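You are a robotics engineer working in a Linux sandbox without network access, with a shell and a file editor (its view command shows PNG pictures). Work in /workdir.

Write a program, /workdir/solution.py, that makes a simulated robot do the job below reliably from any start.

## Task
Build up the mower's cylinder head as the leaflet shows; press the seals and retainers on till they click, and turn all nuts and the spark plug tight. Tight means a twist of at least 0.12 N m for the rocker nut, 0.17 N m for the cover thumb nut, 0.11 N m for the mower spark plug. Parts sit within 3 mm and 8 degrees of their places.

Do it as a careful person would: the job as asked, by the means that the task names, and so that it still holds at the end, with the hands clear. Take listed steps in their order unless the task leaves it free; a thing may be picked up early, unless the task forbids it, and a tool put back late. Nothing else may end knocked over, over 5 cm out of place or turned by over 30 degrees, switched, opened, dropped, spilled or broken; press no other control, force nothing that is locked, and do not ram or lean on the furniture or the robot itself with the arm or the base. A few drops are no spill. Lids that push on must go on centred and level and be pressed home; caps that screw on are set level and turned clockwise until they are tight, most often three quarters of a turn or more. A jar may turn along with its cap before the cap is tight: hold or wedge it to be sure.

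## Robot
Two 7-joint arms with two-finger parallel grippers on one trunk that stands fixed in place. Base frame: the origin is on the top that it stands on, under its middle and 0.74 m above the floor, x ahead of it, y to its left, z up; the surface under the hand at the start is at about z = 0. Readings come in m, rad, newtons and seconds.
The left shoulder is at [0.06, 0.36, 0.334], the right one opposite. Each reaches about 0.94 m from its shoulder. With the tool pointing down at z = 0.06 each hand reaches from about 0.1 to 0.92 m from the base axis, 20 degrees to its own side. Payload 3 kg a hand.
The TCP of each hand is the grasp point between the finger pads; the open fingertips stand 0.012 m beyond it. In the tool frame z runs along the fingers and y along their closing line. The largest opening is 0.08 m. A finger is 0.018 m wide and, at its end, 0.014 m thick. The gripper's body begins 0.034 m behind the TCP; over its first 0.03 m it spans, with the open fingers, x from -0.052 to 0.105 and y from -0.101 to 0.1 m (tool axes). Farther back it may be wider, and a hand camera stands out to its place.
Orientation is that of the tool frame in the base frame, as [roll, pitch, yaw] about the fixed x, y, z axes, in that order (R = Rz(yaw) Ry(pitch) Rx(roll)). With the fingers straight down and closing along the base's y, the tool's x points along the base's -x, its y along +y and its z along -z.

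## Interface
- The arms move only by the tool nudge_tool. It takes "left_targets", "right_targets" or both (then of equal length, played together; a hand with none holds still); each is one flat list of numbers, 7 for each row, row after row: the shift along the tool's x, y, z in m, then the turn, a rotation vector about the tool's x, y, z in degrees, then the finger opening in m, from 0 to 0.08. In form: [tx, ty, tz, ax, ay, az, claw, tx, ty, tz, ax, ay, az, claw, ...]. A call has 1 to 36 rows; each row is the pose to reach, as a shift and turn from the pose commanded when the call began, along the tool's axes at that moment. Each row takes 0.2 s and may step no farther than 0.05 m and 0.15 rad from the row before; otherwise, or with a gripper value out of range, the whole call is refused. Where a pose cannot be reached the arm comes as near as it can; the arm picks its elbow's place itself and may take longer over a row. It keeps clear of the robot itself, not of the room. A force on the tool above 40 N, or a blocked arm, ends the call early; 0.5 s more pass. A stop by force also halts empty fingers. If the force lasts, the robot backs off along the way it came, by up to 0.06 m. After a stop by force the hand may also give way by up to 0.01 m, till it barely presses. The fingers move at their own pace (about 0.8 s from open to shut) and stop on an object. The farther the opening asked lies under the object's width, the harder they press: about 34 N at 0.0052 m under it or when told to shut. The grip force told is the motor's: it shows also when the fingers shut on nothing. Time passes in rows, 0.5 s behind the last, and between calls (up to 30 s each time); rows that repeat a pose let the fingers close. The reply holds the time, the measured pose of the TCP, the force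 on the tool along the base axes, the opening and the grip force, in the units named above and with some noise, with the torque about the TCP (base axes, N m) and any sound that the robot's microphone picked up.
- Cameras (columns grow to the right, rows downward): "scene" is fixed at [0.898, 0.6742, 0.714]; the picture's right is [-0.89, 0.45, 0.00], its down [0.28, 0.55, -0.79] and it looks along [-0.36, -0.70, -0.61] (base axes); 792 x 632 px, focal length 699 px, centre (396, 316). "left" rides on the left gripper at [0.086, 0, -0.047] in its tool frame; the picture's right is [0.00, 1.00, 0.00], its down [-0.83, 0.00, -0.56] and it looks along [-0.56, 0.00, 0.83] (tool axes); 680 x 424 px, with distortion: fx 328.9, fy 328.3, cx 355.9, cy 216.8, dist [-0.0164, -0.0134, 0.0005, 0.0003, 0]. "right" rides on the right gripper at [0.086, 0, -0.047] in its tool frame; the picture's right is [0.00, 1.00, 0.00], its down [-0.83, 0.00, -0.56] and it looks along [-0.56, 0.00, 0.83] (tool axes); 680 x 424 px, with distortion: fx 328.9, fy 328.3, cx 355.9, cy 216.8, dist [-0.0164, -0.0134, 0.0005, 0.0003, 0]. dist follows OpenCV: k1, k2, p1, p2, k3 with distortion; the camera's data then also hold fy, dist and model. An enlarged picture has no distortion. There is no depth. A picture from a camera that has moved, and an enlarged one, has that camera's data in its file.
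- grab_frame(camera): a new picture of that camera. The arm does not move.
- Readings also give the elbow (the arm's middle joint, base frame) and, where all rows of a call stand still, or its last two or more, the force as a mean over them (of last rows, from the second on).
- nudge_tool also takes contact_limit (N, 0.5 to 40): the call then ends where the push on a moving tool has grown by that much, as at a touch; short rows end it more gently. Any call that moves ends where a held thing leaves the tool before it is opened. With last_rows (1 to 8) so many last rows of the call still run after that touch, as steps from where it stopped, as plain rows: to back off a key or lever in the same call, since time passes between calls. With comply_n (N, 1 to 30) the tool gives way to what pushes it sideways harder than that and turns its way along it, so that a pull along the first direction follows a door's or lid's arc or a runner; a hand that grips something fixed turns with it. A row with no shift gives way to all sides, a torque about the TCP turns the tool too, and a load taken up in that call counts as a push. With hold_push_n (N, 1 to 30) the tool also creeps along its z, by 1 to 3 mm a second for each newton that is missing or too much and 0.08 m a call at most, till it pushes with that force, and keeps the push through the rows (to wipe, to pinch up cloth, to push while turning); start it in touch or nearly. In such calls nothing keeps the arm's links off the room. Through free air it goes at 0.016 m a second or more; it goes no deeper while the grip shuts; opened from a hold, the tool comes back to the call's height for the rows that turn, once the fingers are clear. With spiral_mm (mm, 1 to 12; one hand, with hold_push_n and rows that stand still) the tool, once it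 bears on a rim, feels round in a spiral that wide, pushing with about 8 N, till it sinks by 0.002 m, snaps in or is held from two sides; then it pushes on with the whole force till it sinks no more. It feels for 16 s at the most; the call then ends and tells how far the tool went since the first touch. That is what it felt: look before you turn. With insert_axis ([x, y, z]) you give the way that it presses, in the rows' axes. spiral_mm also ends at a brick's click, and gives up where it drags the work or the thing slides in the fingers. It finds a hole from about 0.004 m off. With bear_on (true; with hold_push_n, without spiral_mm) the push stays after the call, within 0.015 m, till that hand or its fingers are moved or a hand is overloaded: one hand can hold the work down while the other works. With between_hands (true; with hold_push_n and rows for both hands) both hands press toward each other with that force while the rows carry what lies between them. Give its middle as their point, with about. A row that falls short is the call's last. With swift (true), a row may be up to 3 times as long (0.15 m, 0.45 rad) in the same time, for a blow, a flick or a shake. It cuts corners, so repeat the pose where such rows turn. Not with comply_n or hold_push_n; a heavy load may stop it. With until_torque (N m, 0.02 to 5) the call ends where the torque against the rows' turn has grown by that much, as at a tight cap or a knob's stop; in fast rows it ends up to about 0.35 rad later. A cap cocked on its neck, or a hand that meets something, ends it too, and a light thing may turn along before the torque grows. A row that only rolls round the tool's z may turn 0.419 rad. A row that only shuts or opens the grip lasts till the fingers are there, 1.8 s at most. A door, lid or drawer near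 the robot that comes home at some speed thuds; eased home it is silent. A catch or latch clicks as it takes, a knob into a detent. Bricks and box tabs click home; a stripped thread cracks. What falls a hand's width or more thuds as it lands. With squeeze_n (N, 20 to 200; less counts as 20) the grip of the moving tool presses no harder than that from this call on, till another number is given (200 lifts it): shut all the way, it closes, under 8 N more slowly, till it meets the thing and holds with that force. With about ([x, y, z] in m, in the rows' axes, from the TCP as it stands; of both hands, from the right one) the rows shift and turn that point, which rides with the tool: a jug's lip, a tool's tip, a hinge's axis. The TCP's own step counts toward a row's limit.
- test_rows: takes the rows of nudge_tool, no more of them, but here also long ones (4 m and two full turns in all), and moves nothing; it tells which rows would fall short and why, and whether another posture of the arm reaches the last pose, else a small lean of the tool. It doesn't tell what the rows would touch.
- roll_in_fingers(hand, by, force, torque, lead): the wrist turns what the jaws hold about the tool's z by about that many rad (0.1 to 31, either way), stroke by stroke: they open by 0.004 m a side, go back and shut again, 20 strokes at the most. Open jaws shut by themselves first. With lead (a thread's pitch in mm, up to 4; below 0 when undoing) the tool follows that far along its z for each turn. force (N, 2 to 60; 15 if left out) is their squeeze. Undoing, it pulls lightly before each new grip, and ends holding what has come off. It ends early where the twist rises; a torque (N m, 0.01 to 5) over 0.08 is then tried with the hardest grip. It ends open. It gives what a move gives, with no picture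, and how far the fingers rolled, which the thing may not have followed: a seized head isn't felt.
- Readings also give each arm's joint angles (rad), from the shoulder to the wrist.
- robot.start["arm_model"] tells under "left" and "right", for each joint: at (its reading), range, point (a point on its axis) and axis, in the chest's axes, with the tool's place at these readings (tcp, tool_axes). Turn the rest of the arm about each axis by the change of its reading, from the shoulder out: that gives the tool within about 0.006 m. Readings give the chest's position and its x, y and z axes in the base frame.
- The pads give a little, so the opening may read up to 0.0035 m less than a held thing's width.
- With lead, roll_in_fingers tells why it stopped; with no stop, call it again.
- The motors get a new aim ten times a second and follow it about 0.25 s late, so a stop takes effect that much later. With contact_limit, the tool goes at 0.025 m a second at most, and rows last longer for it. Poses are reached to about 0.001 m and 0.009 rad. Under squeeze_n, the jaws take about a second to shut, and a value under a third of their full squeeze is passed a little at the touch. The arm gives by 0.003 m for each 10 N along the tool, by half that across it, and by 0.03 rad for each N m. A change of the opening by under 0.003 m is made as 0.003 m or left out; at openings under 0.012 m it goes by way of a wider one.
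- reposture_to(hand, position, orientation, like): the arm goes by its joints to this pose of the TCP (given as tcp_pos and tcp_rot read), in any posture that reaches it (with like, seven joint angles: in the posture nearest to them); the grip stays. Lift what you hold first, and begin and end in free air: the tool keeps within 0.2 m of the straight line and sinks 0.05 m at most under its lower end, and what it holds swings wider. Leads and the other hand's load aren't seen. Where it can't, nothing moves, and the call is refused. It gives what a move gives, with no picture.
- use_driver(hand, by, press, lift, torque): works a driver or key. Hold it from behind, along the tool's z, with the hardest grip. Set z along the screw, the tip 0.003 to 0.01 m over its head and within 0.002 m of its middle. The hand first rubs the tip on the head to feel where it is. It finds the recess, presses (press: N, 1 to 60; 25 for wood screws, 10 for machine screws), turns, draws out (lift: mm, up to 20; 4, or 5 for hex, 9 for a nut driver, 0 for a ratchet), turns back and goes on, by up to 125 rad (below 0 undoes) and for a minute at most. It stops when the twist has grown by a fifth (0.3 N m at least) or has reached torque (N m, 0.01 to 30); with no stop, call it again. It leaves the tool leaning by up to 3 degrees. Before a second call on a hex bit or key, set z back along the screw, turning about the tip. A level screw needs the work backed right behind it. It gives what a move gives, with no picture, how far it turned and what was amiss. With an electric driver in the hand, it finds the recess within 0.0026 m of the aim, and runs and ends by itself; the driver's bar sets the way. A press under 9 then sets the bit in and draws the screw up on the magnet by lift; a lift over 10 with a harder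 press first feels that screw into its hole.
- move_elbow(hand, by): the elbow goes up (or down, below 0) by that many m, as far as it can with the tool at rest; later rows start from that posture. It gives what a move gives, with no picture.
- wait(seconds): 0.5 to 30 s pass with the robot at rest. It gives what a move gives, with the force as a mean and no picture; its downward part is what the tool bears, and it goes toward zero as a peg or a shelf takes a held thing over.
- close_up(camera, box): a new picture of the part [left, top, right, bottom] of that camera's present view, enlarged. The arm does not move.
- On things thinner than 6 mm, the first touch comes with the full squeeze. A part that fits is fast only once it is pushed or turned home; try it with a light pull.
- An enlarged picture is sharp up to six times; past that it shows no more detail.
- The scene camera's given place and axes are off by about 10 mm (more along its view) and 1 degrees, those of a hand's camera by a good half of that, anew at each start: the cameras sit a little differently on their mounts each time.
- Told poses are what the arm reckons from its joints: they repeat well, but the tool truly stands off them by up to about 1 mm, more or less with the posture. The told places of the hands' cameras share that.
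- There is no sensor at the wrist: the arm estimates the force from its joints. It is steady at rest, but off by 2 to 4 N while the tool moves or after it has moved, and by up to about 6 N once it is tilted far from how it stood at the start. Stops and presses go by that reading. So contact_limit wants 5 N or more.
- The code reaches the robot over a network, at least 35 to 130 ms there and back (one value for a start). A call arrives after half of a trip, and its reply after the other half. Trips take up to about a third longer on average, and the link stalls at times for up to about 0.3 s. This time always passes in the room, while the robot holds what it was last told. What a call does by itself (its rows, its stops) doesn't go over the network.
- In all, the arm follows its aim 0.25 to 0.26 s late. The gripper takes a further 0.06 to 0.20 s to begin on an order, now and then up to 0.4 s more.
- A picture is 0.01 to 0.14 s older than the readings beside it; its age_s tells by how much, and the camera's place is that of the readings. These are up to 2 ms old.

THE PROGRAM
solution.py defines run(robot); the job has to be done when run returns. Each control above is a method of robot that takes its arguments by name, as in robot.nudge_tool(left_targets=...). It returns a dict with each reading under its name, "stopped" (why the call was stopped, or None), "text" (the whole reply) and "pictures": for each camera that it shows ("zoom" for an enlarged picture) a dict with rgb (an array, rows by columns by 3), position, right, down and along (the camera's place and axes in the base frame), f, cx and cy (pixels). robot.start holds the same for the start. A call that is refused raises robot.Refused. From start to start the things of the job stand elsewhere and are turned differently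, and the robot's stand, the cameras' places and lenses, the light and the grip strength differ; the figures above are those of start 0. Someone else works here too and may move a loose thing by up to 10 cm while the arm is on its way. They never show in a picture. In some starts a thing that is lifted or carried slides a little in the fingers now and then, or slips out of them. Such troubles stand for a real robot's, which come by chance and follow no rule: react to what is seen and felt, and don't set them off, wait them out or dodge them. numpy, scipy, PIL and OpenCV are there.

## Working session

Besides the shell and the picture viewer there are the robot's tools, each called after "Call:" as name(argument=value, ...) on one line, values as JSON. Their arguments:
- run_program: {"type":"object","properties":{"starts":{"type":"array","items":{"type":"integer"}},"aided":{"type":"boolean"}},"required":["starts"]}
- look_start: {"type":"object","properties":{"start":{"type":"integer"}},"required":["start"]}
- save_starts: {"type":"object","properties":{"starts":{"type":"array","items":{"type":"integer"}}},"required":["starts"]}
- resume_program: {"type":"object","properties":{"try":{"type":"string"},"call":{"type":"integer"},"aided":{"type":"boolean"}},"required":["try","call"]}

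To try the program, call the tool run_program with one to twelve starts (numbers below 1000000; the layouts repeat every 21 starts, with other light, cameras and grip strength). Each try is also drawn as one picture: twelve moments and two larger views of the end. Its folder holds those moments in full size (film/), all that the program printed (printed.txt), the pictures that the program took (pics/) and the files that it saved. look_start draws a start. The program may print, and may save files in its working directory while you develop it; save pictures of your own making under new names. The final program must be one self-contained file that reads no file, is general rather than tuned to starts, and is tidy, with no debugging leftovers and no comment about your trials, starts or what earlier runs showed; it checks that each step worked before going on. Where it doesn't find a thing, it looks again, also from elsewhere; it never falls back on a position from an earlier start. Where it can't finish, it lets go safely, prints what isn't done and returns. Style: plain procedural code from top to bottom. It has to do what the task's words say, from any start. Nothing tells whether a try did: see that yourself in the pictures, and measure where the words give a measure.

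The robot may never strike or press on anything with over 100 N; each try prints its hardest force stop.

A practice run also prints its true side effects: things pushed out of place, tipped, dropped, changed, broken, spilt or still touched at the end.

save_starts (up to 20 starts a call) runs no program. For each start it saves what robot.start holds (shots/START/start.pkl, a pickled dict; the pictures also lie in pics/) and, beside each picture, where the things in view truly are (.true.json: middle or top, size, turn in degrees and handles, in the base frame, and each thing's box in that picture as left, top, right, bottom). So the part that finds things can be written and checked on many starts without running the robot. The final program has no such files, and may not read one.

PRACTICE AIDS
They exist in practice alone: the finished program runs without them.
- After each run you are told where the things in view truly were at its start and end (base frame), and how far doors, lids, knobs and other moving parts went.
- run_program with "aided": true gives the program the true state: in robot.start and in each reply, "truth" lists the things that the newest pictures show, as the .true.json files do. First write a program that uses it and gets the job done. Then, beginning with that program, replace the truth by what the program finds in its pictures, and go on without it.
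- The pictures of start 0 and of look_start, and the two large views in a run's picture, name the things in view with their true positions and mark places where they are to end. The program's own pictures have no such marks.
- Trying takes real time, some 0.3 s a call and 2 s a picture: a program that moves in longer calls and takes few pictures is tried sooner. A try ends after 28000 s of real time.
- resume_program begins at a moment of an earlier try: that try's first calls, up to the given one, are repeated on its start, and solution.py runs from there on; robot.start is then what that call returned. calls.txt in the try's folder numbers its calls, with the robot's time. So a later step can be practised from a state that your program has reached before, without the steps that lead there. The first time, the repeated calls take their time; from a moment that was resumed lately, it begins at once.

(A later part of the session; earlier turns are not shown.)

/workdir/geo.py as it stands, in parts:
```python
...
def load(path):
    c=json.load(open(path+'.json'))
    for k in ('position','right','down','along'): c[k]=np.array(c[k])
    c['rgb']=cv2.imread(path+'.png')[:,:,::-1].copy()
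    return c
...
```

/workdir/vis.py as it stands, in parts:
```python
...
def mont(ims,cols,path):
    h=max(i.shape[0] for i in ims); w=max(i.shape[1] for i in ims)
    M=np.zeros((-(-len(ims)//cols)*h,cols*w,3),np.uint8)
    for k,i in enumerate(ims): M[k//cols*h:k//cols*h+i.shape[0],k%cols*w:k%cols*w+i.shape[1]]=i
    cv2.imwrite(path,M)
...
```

```bash
cd /workdir; ls; ls runs; cat dev.py; cat vis.py
```

```text
__pycache__
cal.pkl
cal0.py
cal1.py
cal2.py
dev.py
dims.py
geo.py
mont.py
pics
pr.sh
runs
shots
showlog.py
solution.py
start0
vis.py
002_start0
003_start0
004_start0
005_start0
006_start0
007_start0
008_start0
009_start0
010_start0
011_start0
012_start0
013_start0
014_start0
015_start0
015_start1
015_start2
015_start3
015_start4
015_start5
016_start0
017_start0
018_start0
import numpy as np, pickle, time, cv2
from scipy.spatial.transform import Rotation as Rot
R0=np.diag([-1.,1,-1])
class S: robot=None; last={}; log=[]
def init(robot):
    S.robot=robot; S.last=dict(robot.start); S.log=[]
def call(name,**kw):
    t=time.time()
    r=getattr(S.robot,name)(**kw)
    S.last.update({k:v for k,v in r.items() if k!='pictures'})
    r['wall']=time.time()-t
    return r
def pose(h):
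    return np.array(S.last[h+'_tcp_pos']), Rot.from_euler('xyz',S.last[h+'_tcp_rot']).as_matrix()
def ori(yaw=0,tilt=0,side=0):
    return Rot.from_euler('z',yaw,degrees=True).as_matrix()@R0@Rot.from_euler('yx',[tilt,side],degrees=True).as_matrix()
def goto(h,p,R=None,w=None,step=0.045,hold=0,**kw):
    p0,Rc=pose(h)
    if R is None: R=Rc
    if w is None: w=S.last[h+'_gripper_width']
    d=Rc.T@(np.array(p)-p0); rv=Rot.from_matrix(Rc.T@R).as_rotvec()
    n=int(max(1,np.ceil(np.linalg.norm(d)/step),np.ceil(np.linalg.norm(rv)/0.14)))
    rows=[]
    for i in list(range(1,n+1))+[n]*hold:
        rows+=[float(x) for x in list(d*i/n)+list(np.degrees(rv)*i/n)+[min(0.08,w)]]
    return call('nudge_tool',**{h+'_targets':rows},**kw)
def view(h,target,dist,yaw,tilt,side=0,w=0.08):
    R=ori(yaw,tilt,side)
    cam=np.array(target)-R@np.array([-0.56,0,0.83])*dist
    return goto(h,cam-R@np.array([0.086,0,-0.047]),R,w)
def zoom(cam,box):
    return call('close_up',camera=cam,box=[float(b) for b in box])['pictures']['zoom']
def brief(r,h='left'):
    return ' '.join(f'{k.replace(h+"_","")}={r[k]}' for k in r if k in('clock','stopped') or (k.startswith(h) and 'elbow' not in k and 'joint' not in k))+f' wall={r["wall"]:.1f}'
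def snap(h,box=None,tag=''):
    p=call('grab_frame',camera=h)['pictures'][h] if box is None else zoom(h,box)
    p=dict(p); p['tcp'],p['R']=pose(h); p['tag']=tag; p['hand']=h; p['w']=S.last[h+'_gripper_width']; p['q']=S.last[h+'_joint angles']
    S.log.append(p); return p
def box(c,v,k):
    c=min(max(c,340/k),680-340/k); v=min(max(v,212/k),424-212/k); return [max(0,c-340/k),max(0,v-212/k),min(680,c+340/k),min(424,v+212/k)]
def settle(t=0.5): return call('wait',seconds=t)
def save(): pickle.dump(S.log,open('log.pkl','wb'))
def rz(a):
    c,s=np.cos(a),np.sin(a); return np.array([[c,-s,0],[s,c,0],[0,0,1.]])
SKIP=('text','truth','pictures','wall','clock','chest position','chest axes','mean force')
def show(t,r,h='left'):
    ex={k:v for k,v in r.items() if k not in SKIP and not k.startswith(('left_','right_')) and 'joints allow' not in k and v is not None}
    print(t,r['clock'],(np.array(r[h+'_tcp_pos'])*1000).round(1),r[h+'_tcp_rot'],'F',r[h+'_ft_force'],'M',r[h+'_moment'],'w',r[h+'_gripper_width'],r[h+'_grasp_force'],ex or '')
    return r
def rel(h,d,w,n=1,hold=0,**kw):
    R=pose(h)[1]; d=R.T@np.array(d,float); rows=[]
    for i in list(range(1,n+1))+[n]*hold: rows+=[float(x) for x in d*i/n]+[0,0,0,w]
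    return call('nudge_tool',**{h+'_targets':rows},**kw)
def exact(h,p,R,w,tol=0.0003):
    for i in range(3):
        r=goto(h,p,R,w,hold=2)
        if np.linalg.norm(pose(h)[0]-p)<tol: break
    return r
H0=np.array([.41583,-.06012,.0855]); HY=0.005
def hp(u,v,z): return H0+rz(HY)@np.array([u,v,z])
def truth(names):
    T=call('grab_frame',camera='scene')['truth']
    for t in T:
        if any(n in t['name'] for n in names): print('   truth',t['name'],t['centre'],t['yaw'],t['tilt'],t['foot_top_z'])
def pick(h,xy,ztip,yaw,wopen,wshut=0.0,tag='',**kw):
    R=ori(yaw); p=np.array([xy[0],xy[1],ztip+0.012])
    goto(h,[*pose(h)[0][:2],0.22],None,None); goto(h,[xy[0],xy[1],0.22],R,wopen); goto(h,p+[0,0,.04],R,wopen); show('down',exact(h,p,R,wopen),h)
    snap(h,box(345,340,2.6),tag+' open')
    show('shut',rel(h,[0,0,0],wshut,hold=4,**kw),h)
    snap(h,box(345,340,2.6),tag+' shut')
    show('lift',rel(h,[0,0,0.2-ztip],wshut,n=6),h)
def setdown(h,uv,zentry,zseat,tip,yaw,wopen,tag,w=0.0,lim=6):
    R=ori(yaw); off=tip+0.012
    goto(h,hp(*uv,.13+max(0,off-.03)),R,w)
    show('hover',exact(h,hp(*uv,zentry+off+.004),R,w),h); snap(h,box(345,340,2.6),tag+' hover')
    d=zentry+.004-zseat+0.003
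    r=show('desc',rel(h,[0,0,-d],w,n=int(d/.005)+1,contact_limit=lim),h); print('   bottom at',round((pose(h)[0][2]-H0[2]-off)*1000,1)); snap(h,box(345,340,2.6),tag+' desc')
    if pose(h)[0][2]-H0[2]-off>zseat+.004:
        show('spiral',rel(h,[0,0,0],w,n=3,hold_push_n=8,spiral_mm=3),h); print('   bottom at',round((pose(h)[0][2]-H0[2]-off)*1000,1))
    if wopen: show('open',rel(h,[0,0,0],wopen,hold=2),h)
def press(h,uv,ztop,yaw,tag,w=0.009):
    R=ori(yaw)
    goto(h,hp(*uv,ztop+.012+.005),R); exact(h,hp(*uv,ztop+.012+.005),R,w); 
    show('touch',rel(h,[0,0,-.015],w,n=4,contact_limit=6),h); print('   top at',round((pose(h)[0][2]-H0[2]-.012)*1000,1)); snap(h,box(345,340,2.6),tag+' touch')
    for i in range(12):
        r=show('press',rel(h,[0,0,-.0016],w,n=1,hold=1),h)
        if r.get('heard') or r['stopped'] or r[h+'_ft_force'][2]>33: break
    show('up',rel(h,[0,0,.07],w,n=3),h)
def turn(h,deg,w,n=1,hold=0,dz=0,pre=0,**kw):
    rows=[]
    for i in [0]*pre+list(range(1,n+1))+[n]*hold: rows+=[0,0,dz*i/n,0,0,deg*i/n,w]
    return call('nudge_tool',**{h+'_targets':[float(x) for x in rows]},**kw)
def tr(name,h='left',zmin=.06):
    T=call('grab_frame',camera=h)['truth']
    return [(t['yaw'],t['foot_top_z'][0]) for t in T if name in t['name'] and t['centre'][2]>zmin]
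def sh(t,r,x='',h='left'):
    print(t,r['clock'],(np.array(r[h+'_tcp_pos'])*1000).round(1),'yaw %.1f'%((np.degrees(r[h+'_tcp_rot'][2]))%360-180),'q7',r[h+'_joint angles'][6],'F',r[h+'_ft_force'],'M',r[h+'_moment'],'w',r[h+'_gripper_width'],r.get('heard',''),(r['stopped'] or '')[:70],x,'wall %.1f'%r['wall'],flush=True)
    return r
def T(name,h='right'):
    return [(t['centre'],t['yaw'],t['tilt'],t['foot_top_z']) for t in call('grab_frame',camera=h)['truth'] if name in t['name'] and t['centre'][2]>.045]
def path(h,poses,**kw):
    p0,R0_=pose(h); rows=[]
    for p,R,w in poses: rows+=[*(R0_.T@(p-p0)),*np.degrees(Rot.from_matrix(R0_.T@R).as_rotvec()),w]
    return call('nudge_tool',**{h+'_targets':[float(x) for x in rows]},**kw)
import numpy as np, cv2, pickle
from scipy.spatial.transform import Rotation as Rot
def rz(a):
    c,s=np.cos(a),np.sin(a); return np.array([[c,-s,0],[s,c,0],[0,0,1.]])
def rv(v): return cv2.Rodrigues(np.asarray(v,float))[0]
def campose(p,fix):
    A=np.array([p['right'],p['down'],p['along']]).T
    u,_,v=np.linalg.svd(A); A=u@v
    return p['position']+A@fix[:3], A@rv(fix[3:6])
def proj(p,cam,P):
    q=(P-cam[0])@cam[1]; x,y=q[...,0]/q[...,2],q[...,1]/q[...,2]
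    if 'dist' in p:
        k1,k2,p1,p2,k3=p['dist']; r=x*x+y*y; g=1+r*(k1+r*(k2+r*k3))
        x,y=x*g+2*p1*x*y+p2*(r+2*x*x), y*g+p1*(r+2*y*y)+2*p2*x*y
    return np.stack([p['f']*x+p['cx'],p.get('fy',p['f'])*y+p['cy']],-1)+p.get('off',0)
def rayof(p,cam,u,v):
    u=u-p.get('off',0); v=v-p.get('off',0)
    if 'dist' in p:
        K=np.array([[p['f'],0,p['cx']],[0,p['fy'],p['cy']],[0,0,1]])
        x,y=cv2.undistortPoints(np.array([[[u,v]]],float),K,np.array(p['dist'],float))[0,0]
    else: x,y=(u-p['cx'])/p['f'],(v-p['cy'])/p.get('fy',p['f'])
    return cam[1]@np.array([x,y,1.])
def onz(p,cam,u,v,z):
    d=rayof(p,cam,u,v); return cam[0]+d*(z-cam[0][2])/d[2]
def prep(p):
    if 'img' not in p: p['img']=cv2.GaussianBlur(p['rgb'].astype(np.float32),(0,0),0.9)
    return p['img']
def edges(p,uv,n,reach):
    img=prep(p); s=np.arange(-reach-2,reach+2.01,0.5); t=np.stack([-n[:,1],n[:,0]],1)
    prof=0
    for k in (-1.5,0,1.5):
        m=((uv+k*t)[:,None]+s[None,:,None]*n[:,None]).astype(np.float32)
        prof=prof+cv2.remap(img,m[...,0],m[...,1],cv2.INTER_LINEAR,borderMode=cv2.BORDER_REPLICATE)/3
    g=np.linalg.norm(prof[:,4:]-prof[:,:-4],axis=2)/2; s=s[2:-2]
    peak=np.zeros_like(g,bool); peak[:,1:-1]=(g[:,1:-1]>=g[:,:-2])&(g[:,1:-1]>g[:,2:])
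    k=np.clip(np.argmax(g*peak*np.exp(-0.5*(s/reach)**2),1),1,len(s)-2); i=np.arange(len(k))
    a,b,c=g[i,k-1],g[i,k],g[i,k+1]
    off=s[k]+0.25*np.clip((a-c)/np.minimum(a-2*b+c,-1e-6),-1,1)
    H,W=img.shape[:2]
    ok=peak[i,k]&(uv[:,0]>3)&(uv[:,0]<W-4)&(uv[:,1]>3)&(uv[:,1]<H-4)
    return off,b*ok
def fit(pics,curves,x0,sig,reaches,scale=0.5,minstr=2.5):
    """curves(x,i)->(uv,uv2,use)"""
    x=np.array(x0,float); sig=np.array(sig,float); free=np.where(sig>0)[0]
    for reach in reaches:
        J,r,w,info=[],[],[],[]
        for i,p in enumerate(pics):
            uv,uv2,use=curves(x,i); t=uv2-uv; t/=np.linalg.norm(t,axis=1)[:,None]+1e-12; n=np.stack([t[:,1],-t[:,0]],1)
            off,st=edges(p,uv,n,reach)
            Ji=np.zeros((len(uv),len(free)))
            for k,j in enumerate(free):
                y=x.copy(); y[j]+=1e-5; Ji[:,k]=((curves(y,i)[0]-uv)*n).sum(1)/1e-5*sig[j]
            wi=use*np.clip(st/minstr-1,0,1)
            J.append(Ji); r.append(off); w.append(wi); info.append((uv,n,off,wi))
        J,r,w=np.vstack(J),np.concatenate(r),np.concatenate(w)
        d=np.zeros(len(free)); z=(x-x0)[free]/sig[free]
        for c in np.geomspace(max(reach/2,scale),max(scale,reach/8),8):
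            ww=w/(1+((r-J@d)/c)**2)
            Hs=(J*ww[:,None]).T@J+np.eye(len(free))
            d=np.linalg.solve(Hs,(J*ww[:,None]).T@r-z)
        x[free]+=d*sig[free]
    sd=np.zeros(len(x)); sd[free]=np.sqrt(np.diag(np.linalg.inv(Hs)))*sig[free]
    return x,sd,info
def draw(p,info,k=2):
    im=cv2.resize(np.ascontiguousarray(p['rgb'][:,:,::-1]),None,fx=k,fy=k,interpolation=cv2.INTER_CUBIC)
    uv,n,off,w=info
    for a,b,o,ww in zip(uv,n,off,w):
        if not np.all(np.abs(a)<5000): continue
        c=tuple(int(round(q)) for q in (a+.5)*k-.5)
        cv2.circle(im,c,1,(0,255,0) if ww>0 and abs(o)<1 else (0,0,255) if ww>0 else (255,128,0),-1)
    return im
def mont(ims,cols,path):
    h=max(i.shape[0] for i in ims); w=max(i.shape[1] for i in ims)
    M=np.zeros((-(-len(ims)//cols)*h,cols*w,3),np.uint8)
    for k,i in enumerate(ims): M[k//cols*h:k//cols*h+i.shape[0],k%cols*w:k%cols*w+i.shape[1]]=i
    cv2.imwrite(path,M)
# contour primitives: each gives points, tangents, outward normals
def circle(c,r,n=24):
    a=(np.arange(n)+.5)*2*np.pi/n; o=np.stack([np.cos(a),np.sin(a),0*a],1)
    return np.array(c)+r*o, np.stack([-o[:,1],o[:,0],0*a],1), o
def line(a,b,n):
    a,b=np.array(a,float),np.array(b,float); t=(b-a)/np.linalg.norm(b-a); s=(np.arange(n)+.5)/n
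    return a+s[:,None]*(b-a), np.tile(t,(n,1)), np.tile([t[1],-t[0],0],(n,1))
def rounded(V,r,z,n=12,m=4):
    """convex hull of discs of radius r round the corners V (counter-clockwise)"""
    V=np.array(V,float); out=[]
    for i in range(len(V)):
        a,b,c=V[i],V[(i+1)%len(V)],V[(i+2)%len(V)]
        t=(b-a)/np.linalg.norm(b-a); t2=(c-b)/np.linalg.norm(c-b); o=np.array([t[1],-t[0]])
        out.append(line([*(a+r*o),z],[*(b+r*o),z],n))
        a0=np.arctan2(o[1],o[0]); da=np.arccos(np.clip(t@t2,-1,1)); an=a0+da*(np.arange(m)+.5)/m
        oo=np.stack([np.cos(an),np.sin(an),0*an],1)
        out.append((np.array([*b,z])+r*oo,np.stack([-oo[:,1],oo[:,0],0*an],1),oo))
    return tuple(np.vstack(q) for q in zip(*out))
def sides(c,r,z0,z1,eye,n=6):
    d=np.array(eye[:2])-c; L=np.linalg.norm(d); a=np.arctan2(d[1],d[0]); b=np.arccos(min(r/L,1)); out=[]
    for s in (1,-1):
        o=np.array([np.cos(a+s*b),np.sin(a+s*b)]); q=c+r*o
        P,T,_=line([*q,z0],[*q,z1],n); out.append((P,T,np.tile([*o,0],(n,1))))
    return tuple(np.vstack(q) for q in zip(*out))
def far(cv,eye,m=0.0):
    d=eye-cv[0]; return (cv[2]*d).sum(1)/np.linalg.norm(d,axis=1)<m
def plane(p,cam,o,ex,ey,xr,yr,res,grid=0.005):
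    xs=np.arange(xr[0],xr[1],res); ys=np.arange(yr[1],yr[0],-res)
    P=np.array(o)+xs[None,:,None]*np.array(ex)+ys[:,None,None]*np.array(ey)
    m=proj(p,cam,P).astype(np.float32)
    im=cv2.remap(np.ascontiguousarray(p['rgb'][:,:,::-1]),m[...,0],m[...,1],cv2.INTER_CUBIC)
    ov=im.copy()
    for k in range(int(np.ceil(xr[0]/grid)),int(xr[1]/grid)+1):
        u=int(round((k*grid-xr[0])/res)); cv2.line(ov,(u,0),(u,im.shape[0]),(0,255,255),1)
    for k in range(int(np.ceil(yr[0]/grid)),int(yr[1]/grid)+1):
        v=int(round((yr[1]-k*grid)/res)); cv2.line(ov,(0,v),(im.shape[1],v),(0,255,255),1)
    im=cv2.addWeighted(im,.75,ov,.25,0)
    for k in range(int(np.ceil(xr[0]/grid)),int(xr[1]/grid)+1):
        u=int(round((k*grid-xr[0])/res)); cv2.putText(im,f'{k*grid*1000:.0f}',(u+1,10),0,.33,(255,255,0),1)
    for k in range(int(np.ceil(yr[0]/grid)),int(yr[1]/grid)+1):
        v=int(round((yr[1]-k*grid)/res)); cv2.putText(im,f'{k*grid*1000:.0f}',(1,v-1),0,.33,(255,255,0),1)
    return im
def elev(p,cam,o,w,zr,res=1e-4,grid=0.005):
    d=cam[0]-np.array(o); d[2]=0; d/=np.linalg.norm(d)
    return plane(p,cam,o,[-d[1],d[0],0],[0,0,1],(-w,w),zr,res,grid)
```

```bash
cd /workdir; cat cal2.py; cat dims.py; cat solution.py; cat showlog.py mont.py pr.sh
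```

```text
from vis import *
import sys
L=pickle.load(open('runs/004_start0/log.pkl','rb'))
def headfit(pics,X0,wob,off=-0.5,reach=[10,8,5,3,2,2]):
    for p in pics: p['off']=off
    par=dict(tx=(0,.005),ty=(0,.005),tz=(0,.005),rx=(0,.01),ry=(0,.01),rz=(0,.01),X=(.416,.01),Y=(-.060,.01),yaw=(0.005,.05),Z=(.0855,.005),
     a=(.048,0),b=(.046,0),c=(.080,0),r=(.012,0),rodu=(.024,0),rodv=(.026,0),rodr=(.0037,.001),
     vu=(-.030,0),vv=(.026,0),gr=(.0054,.001),sr=(.003,.001),pu=(0,0),pv=(.026,0),pr=(.005,.001),
     plu=(.094,.002),plz=(-.0246,.002),plr=(.0077,.001),bossr=(.017,.001))
    for i in range(len(pics)):
        for k in 'xyz': par[f'd{k}{i}']=(0,wob)
    keys=list(par); x0=np.array([par[k][0] for k in keys]); sig=[par[k][1] for k in keys]; x0[:6]=X0
    def curves(x,i):
        d=dict(zip(keys,x)); p=pics[i]; cam=campose(p,x[:6]); R=rz(d['yaw']); o=np.array([d['X']+d[f'dx{i}'],d['Y']+d[f'dy{i}'],d['Z']+d[f'dz{i}']]); eye=R.T@(cam[0]-o)
        a,b,c=d['a'],d['b'],d['c']
        C=[];U=[]
        def add(cv,use=None): C.append(cv); U.append(np.ones(len(cv[0])) if use is None else use*1.)
        cv=rounded([(a,-b),(a,b),(0,c),(-a,b),(-a,-b),(0,-c)],d['r'],0,14,5); add(cv,far(cv,eye,-.03))
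        for s in (1,-1):
            cv=circle([d['rodu'],s*d['rodv'],0],d['rodr'],16); add(cv,~far(cv,eye,0))
            add(sides(np.array([d['vu'],s*d['vv']]),d['gr'],.006,.011,eye,3))
            add(sides(np.array([d['vu'],s*d['vv']]),d['sr'],.02,.044,eye,8))
            add(sides(np.array([d['pu'],s*d['pv']]),d['pr'],.003,.04,eye,10))
        cv=circle([d['plu'],0,d['plz']],d['plr'],24); add(cv,~far(cv,eye,0))
        cv=circle([d['plu'],0,d['plz']],d['bossr'],36); add(cv,far(cv,eye,-.03)&(cv[2][:,0]>0.15))
        P=np.vstack([c[0] for c in C]); T=np.vstack([c[1] for c in C])
        return proj(p,cam,P@R.T+o),proj(p,cam,(P+1e-4*T)@R.T+o),np.concatenate(U)
    x,sd,info=fit(pics,curves,x0,sig,reach)
    print(' '.join(f'{k}={v*1000:.2f}({s*1000:.2f})' for k,v,s in zip(keys,x,sd) if s>0))
    for uv,n,off,w in info: print(int((w>0).sum()),np.median(np.abs(off[w>0])).round(2),end='; ')
    print()
    return x
if __name__=='__main__':
    pics=[L[i] for i in (1,3,5,7,9,11,13,15,17,19)]
    xl=headfit(pics,[.003,0,-.004,0,.006,0],0)
    headfit(pics,xl[:6],0.0003)
    print('full frames'); pics=[L[i] for i in range(0,20,2)]
    headfit(pics,xl[:6],0,-0.5,[3,2,2]);headfit(pics,xl[:6],0,0,[3,2,2])
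    print('right'); xr=headfit(L[52:56],np.zeros(6),0,-0.5,[30,30,20,15,10,8,5,3,2,2])
    pickle.dump((xl,xr),open('cal.pkl','wb'))
from vis import *
L=pickle.load(open('runs/004_start0/log.pkl','rb')); xl,xr=pickle.load(open('cal.pkl','rb'))
for p in L: p['off']=-.5
def run(name,idx,fix,par,model,reach=[14,10,6,4,3,3]):
    pics=[L[i] for i in idx]
    for i in range(len(pics)):
        for k in 'xyz': par[f'd{k}{i}']=(0,0.15)
    keys=list(par); x0=np.array([par[k][0] for k in keys])/1000; sig=np.array([par[k][1] for k in keys])/1000
    def curves(x,i):
        d=dict(zip(keys,x)); p=pics[i]; cam=campose(p,fix[:6]); R=rz(d.get('yaw',0)); o=np.array([d['X']+d[f'dx{i}'],d['Y']+d[f'dy{i}'],d['Z']+d[f'dz{i}']]); eye=R.T@(cam[0]-o)
        C=[];U=[]
        for cv,mode in model(d,eye):
            C.append(cv); U.append({'all':np.ones(len(cv[0])),'far':far(cv,eye,-.02),'near':~far(cv,eye,0.02)}[mode]*1.)
        P=np.vstack([c[0] for c in C]); T=np.vstack([c[1] for c in C])
        return proj(p,cam,P@R.T+o),proj(p,cam,(P+1e-4*T)@R.T+o),np.concatenate(U)
    x,sd,info=fit(pics,curves,x0,sig,reach)
    print(name,' '.join(f'{k}={v*1000:.2f}' for k,v,s in zip(keys,x,sd) if s>0 and k[0]!='d'))
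    return [draw(p,i,0.8) for p,i in zip(pics,info)]
O=np.zeros(2)
ims=[]
ims+=run('seal',[25,26],xl,dict(X=(660.6,1),Y=(133,1),Z=(.6,1),h=(3.3,.3),r=(7.2,.3),rz=(11.4,.5),g=(6.5,1)),
  lambda d,e:[(circle([0,0,.012],d['h'],24),'all'),(circle([0,0,d['rz']],d['r'],40),'far'),(sides(O,d['r'],.007,.011,e,4),'all'),(circle([0,0,d['g']],d['r'],40),'near')])
ims+=run('ret',[31,32],xl,dict(X=(516,1),Y=(82.7,1),Z=(1,1),h=(3.2,.3),hz=(8.5,1),r=(12.5,.3),rt=(11.5,.3),c=(4.7,.3),bz=(3,3)),
  lambda d,e:[(circle([0,0,d['hz']],d['h'],24),'far'),(circle([0,0,.0105],d['c'],24),'all'),(circle([0,0,.0095],d['r'],48),'all'),(circle([0,0,.0105],d['rt'],48),'all'),(circle([0,0,d['bz']],d['r'],48),'near')],[6,4,3,3])
ims+=run('nut',[33,34],xl,dict(X=(482.2,1),Y=(182.5,1),Z=(.8,1),h=(3.3,.3),r=(8.6,.3)),
  lambda d,e:[(circle([0,0,.015],d['h'],24),'all'),(circle([0,0,.015],d['r'],60),'all')])
ims+=run('thumb',[48,49,50,51],xr,dict(X=(659.7,1),Y=(-237,1),Z=(.2,1),r=(11.2,.3),rz=(31,1),b=(20,1),s=(8,.3)),
  lambda d,e:[(circle([0,0,d['rz']],d['r'],60),'far'),(sides(O,d['r'],.021,.03,e,6),'all'),(circle([0,0,d['b']],d['r'],60),'near')]+([(sides(O,d['s'],.001,.008,e,6),'all'),(circle([0,0,0],d['s'],30),'near')] if np.hypot(e[0],e[1])>.08 else []))
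def plate(d,e):
    a,b,z=d['a'],d['b'],d['t']
    out=[(rounded([(a,-b),(a,b),(-a,b),(-a,-b)],d['r'],z,10,4),'far'),(rounded([(a,-b),(a,b),(-a,b),(-a,-b)],d['r'],0,10,4),'near')]
    for s in (1,-1): out+=[(circle([-.012,s*.026,z],d['big'],24),'near'),(circle([.012,s*.026,z],d['small'],24),'near')]
    return out+[(rounded([(.0145,-.002),(.0145,.002),(-.0145,.002),(-.0145,-.002)],d['tr'],d['tz'],6,1),'all')]
ims+=run('plate',[29,30],xl,dict(X=(642.6,1),Y=(-20,1),Z=(.6,1),yaw=(165,30),a=(14,1),b=(30,1),r=(8,1),t=(2.5,1),big=(6,.5),small=(4.5,.5),tr=(.5,.3),tz=(19,1)),plate,[8,6,4,3,3])
def rocker(d,e):
    V=[(-d['n'],-d['nw']),(-d['m'],-d['mw']),(0,-d['w']),(d['t'],-d['tw']),(d['t'],d['tw']),(0,d['w']),(-d['m'],d['mw']),(-d['n'],d['nw'])]
    z=d['top']; out=[(line([*V[i],z],[*V[(i+1)%8],z],6),'far') for i in range(8) if i!=3]
    out+=[(line([*V[i],d['bot']],[*V[(i+1)%8],d['bot']],6),'near') for i in range(8) if i!=3]
    c=circle([d['tc'],0,z],d['tr'],24); k=c[2][:,0]>.2
    return out+[(circle([0,0,z],d['h'],20),'all'),(tuple(q[k] for q in c),'far')]
ims+=run('rocker',[35,36],xl,dict(X=(622.2,1),Y=(228.7,1),Z=(.6,0),yaw=(-488,30),top=(15,1),bot=(6,2),n=(37,1),nw=(4,1),m=(30,1),mw=(6.3,1),w=(11,1),t=(26,0),tw=(8,1),tc=(24,1),tr=(8.5,1),h=(3.35,.3)),rocker,[8,6,4,3,3])
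mont(ims[:12],3,'pics/a.png'); 
def hexa(z): return rounded([(.048,-.046),(.048,.046),(0,.08),(-.048,.046),(-.048,-.046),(0,-.08)],.012,z,14,5)
ims=ims[12:]
ims+=run('gasket',[44,45,46,47],xr,dict(X=(312,1),Y=(-338,1),Z=(20,1),yaw=(195,30),a=(48,1),b=(46,1),h=(3.7,.3),v=(80,1)),
  lambda d,e:[(hexa(0),'far'),(hexa(-.004),'near'),(rounded([(d['a'],-d['b']),(d['a'],d['b']),(-d['a'],d['b']),(-d['a'],-d['b'])],1e-5,0,12,1),'near')]+[(circle([0,s*d['v'],0],d['h'],12),'near') for s in (1,-1)],[8,6,4,3,2])
ims+=run('cover',[40,41,42,43],xr,dict(X=(598.5,1),Y=(-408,1),Z=(0.5,1),yaw=(245,30),t=(4,1),k=(12.5,.5),kz=(96,1),h=(3.7,.3),a=(38,2),b=(36,2),r=(8,2),top=(73,2),n=(11,.5)),
  lambda d,e:[(hexa(d['t']),'far'),(hexa(0),'near'),(circle([0,0,d['kz']],d['k'],40),'far'),(rounded([(d['a'],-d['b']),(d['a'],d['b']),(-d['a'],d['b']),(-d['a'],-d['b'])],d['r'],d['top'],10,4),'far')]+[(circle([0,s*.08,d['t']],d['h'],12),'near') for s in (1,-1)],[8,6,4,3,2])
mont(ims,3,'pics/b.png')
import sys; sys.path.insert(0,'/workdir')
from dev import *
import dev
def cone(h,p,a,b,tilt,w,step=8.4):
    n=int(np.ceil(abs(b-a)/step)); return [(p,ori(a+(b-a)*i/n,tilt),w) for i in range(1,n+1)]
def run(robot):
    init(robot); h='left'
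    try:
        settle(); print(T('spark',h),T('spark','scene'))
        p=pose(h)[0]; sh('first',path(h,cone(h,p,0,-40,35,0)),T('spark',h))
        a=-40
        for k in range(30):
            p=hp(.094,0,.0189-min(k*.0003,.008))
            if k%2: 
                path(h,[(p,ori(-40,35),.02)]); r0=path(h,cone(h,p,-40,50,35,.02,23),swift=True)
                r=path(h,[(p,ori(50,35),0)]+cone(h,p,50,-40,35,0))
            else: r=path(h,[(p,ori(-40,35),.02)]+cone(h,p,-40,50,35,.02)+[(p,ori(50,35),0)]+cone(h,p,50,-40,35,0))
            t=T('spark',h); sh(f's{k}',r,t)
            if k>3 and t and last and abs(t[0][1]-last[0][1])<5: break
            last=t
        path(h,[(p,ori(-40,35),.036)]); path(h,cone(h,p,-40,30,35,.036)); snap(h,box(345,300,1.8),'seated')
        q=hp(.094,0,-.008); sh('tohex',goto(h,q,ori(30,40),.036,step=.004,contact_limit=8)); snap(h,box(345,300,1.8),'hex')
        sh('shut',turn(h,0,0),T('spark',h)); snap(h,box(345,300,1.8),'hex')
        for a in range(30,-40,-5): sh('hex',path(h,cone(h,q,a,a-5,40,0)),T('spark',h))
        turn(h,0,.036); goto(h,q,ori(0,40),.036); rel(h,[.05,0,.1],.036,n=4); goto(h,[.45,.38,.35],ori(0))
        h='right'; dev.H0[:]=[.41583,-.061,.085]
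        goto(h,hp(0,-.08,.14),ori(125),.029); q=hp(0,-.08,.046); exact(h,q,ori(125),.029)
        for w in (.029,0):
            for X in (.12,.16,.2,.24,.28,.32):
                o=[]
                for n in (3,3,8):
                    turn(h,0,w); r=turn(h,70,w,n=n,until_torque=X); o.append((bool(r['stopped']),r['right_moment'][2]))
                    turn(h,0,.029); goto(h,q,ori(125),.029)
                print(w,X,o,T('thumb'),flush=True)
        r=call('roll_in_fingers',hand=h,by=1.0,force=60,torque=.2,lead=1.0); show('roll',r,h); print(T('thumb'))
    finally: save()
import sys,pickle,cv2,numpy as np
L=pickle.load(open(sys.argv[1]+'/log.pkl','rb'))
idx=eval(sys.argv[3]); cols=int(sys.argv[4]) if len(sys.argv)>4 else 2; sc=float(sys.argv[5]) if len(sys.argv)>5 else 1
ims=[]
for i in idx:
    im=np.ascontiguousarray(L[i]['rgb'][:,:,::-1]); im=cv2.resize(im,None,fx=sc,fy=sc,interpolation=cv2.INTER_AREA); cv2.putText(im,f"{i} {L[i]['tag']}",(3,14),0,0.5,(0,255,255),1); ims.append(im)
h=max(i.shape[0] for i in ims); w=max(i.shape[1] for i in ims)
M=np.zeros((-(-len(ims)//cols)*h,cols*w,3),np.uint8)
for k,i in enumerate(ims): M[k//cols*h:k//cols*h+i.shape[0],k%cols*w:k%cols*w+i.shape[1]]=i
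cv2.imwrite(sys.argv[2],M)
import sys, cv2, numpy as np
# mont.py out cols scale files...
out, cols, sc = sys.argv[1], int(sys.argv[2]), float(sys.argv[3])
ims=[cv2.imread(f) for f in sys.argv[4:]]
ims=[cv2.resize(i,None,fx=sc,fy=sc,interpolation=cv2.INTER_AREA if sc<1 else cv2.INTER_CUBIC) if sc!=1 else i for i in ims]
h=max(i.shape[0] for i in ims); w=max(i.shape[1] for i in ims)
rows=(len(ims)+cols-1)//cols
M=np.zeros((rows*h,cols*w,3),np.uint8)
for k,(i,f) in enumerate(zip(ims,sys.argv[4:])):
    i=i.copy(); cv2.putText(i,f.split('/')[-1][:-4],(3,14),0,0.45,(0,255,255),1)
    M[k//cols*h:k//cols*h+i.shape[0],k%cols*w:k%cols*w+i.shape[1]]=i
cv2.imwrite(out,M)
#!/bin/bash
d=$(ls -d runs/* | tail -1); grep -vE '^(left_|right_|chest|clock|left joints|right joints|stopped in)' ${1:-$d}/printed.txt | sed -E "s/, 'stopped in row[^}]*//; s/; the commanded pose[^'\"]*//g; s/the force on the tool changed by as much as was asked/CONTACT/" | cut -c1-330
```

View /workdir/start0/pics/000_scene.png

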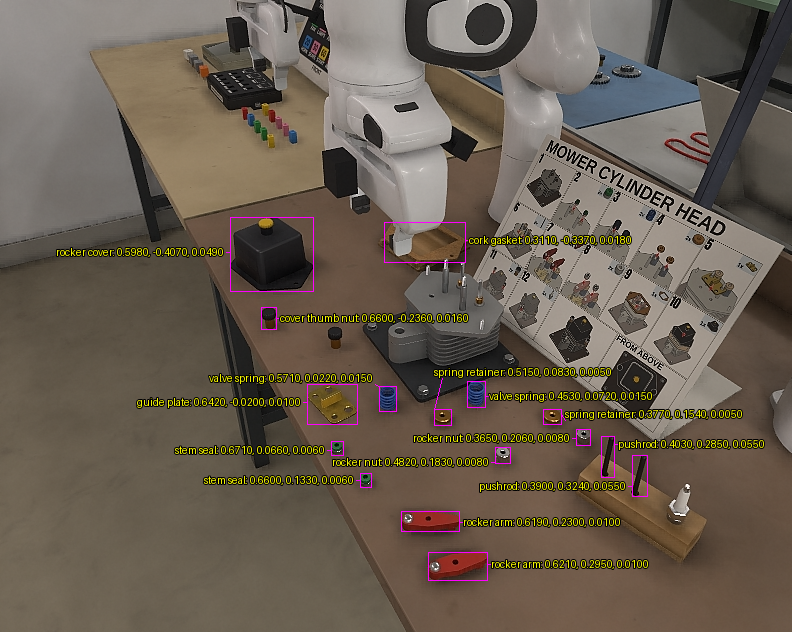

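```bash
cd /workdir; python -c "
import pickle,cv2,numpy as np
from vis import mont
ims=[]
for s in range(6):
    L=pickle.load(open(f'runs/015_start{s}/log.pkl','rb'))
    ims+= [L[0]['rgb'][:,:,::-1],L[5]['rgb'][:,:,::-1]]
    if s==0: print([ (p['tag'],p['rgb'].shape,p['f']) for p in L]); print(L[0].keys())
mont(ims[:6],2,'pics/a.png');mont(ims[6:],2,'pics/b.png')
"; python showlog.py runs/018_start0 pics/c.png "[0,1,2]" 3 0.7
```

```text
[('full', (424, 680, 3), 328.9), ('tile', (423, 680, 3), 553.7), ('tile', (423, 680, 3), 558.4), ('tile', (423, 680, 3), 566.2), ('tile', (423, 680, 3), 570.3), ('full', (424, 680, 3), 328.9), ('tile', (423, 680, 3), 553.7), ('tile', (423, 680, 3), 558.4), ('tile', (423, 680, 3), 566.2), ('tile', (423, 680, 3), 570.3), ('mid', (424, 680, 3), 328.9), ('midzoom', (423, 680, 3), 647.1)]
dict_keys(['position', 'right', 'down', 'along', 'f', 'cx', 'cy', 'fy', 'dist', 'model', 'age_s', 'rgb', 'tcp', 'R', 'tag', 'hand', 'truth'])
```

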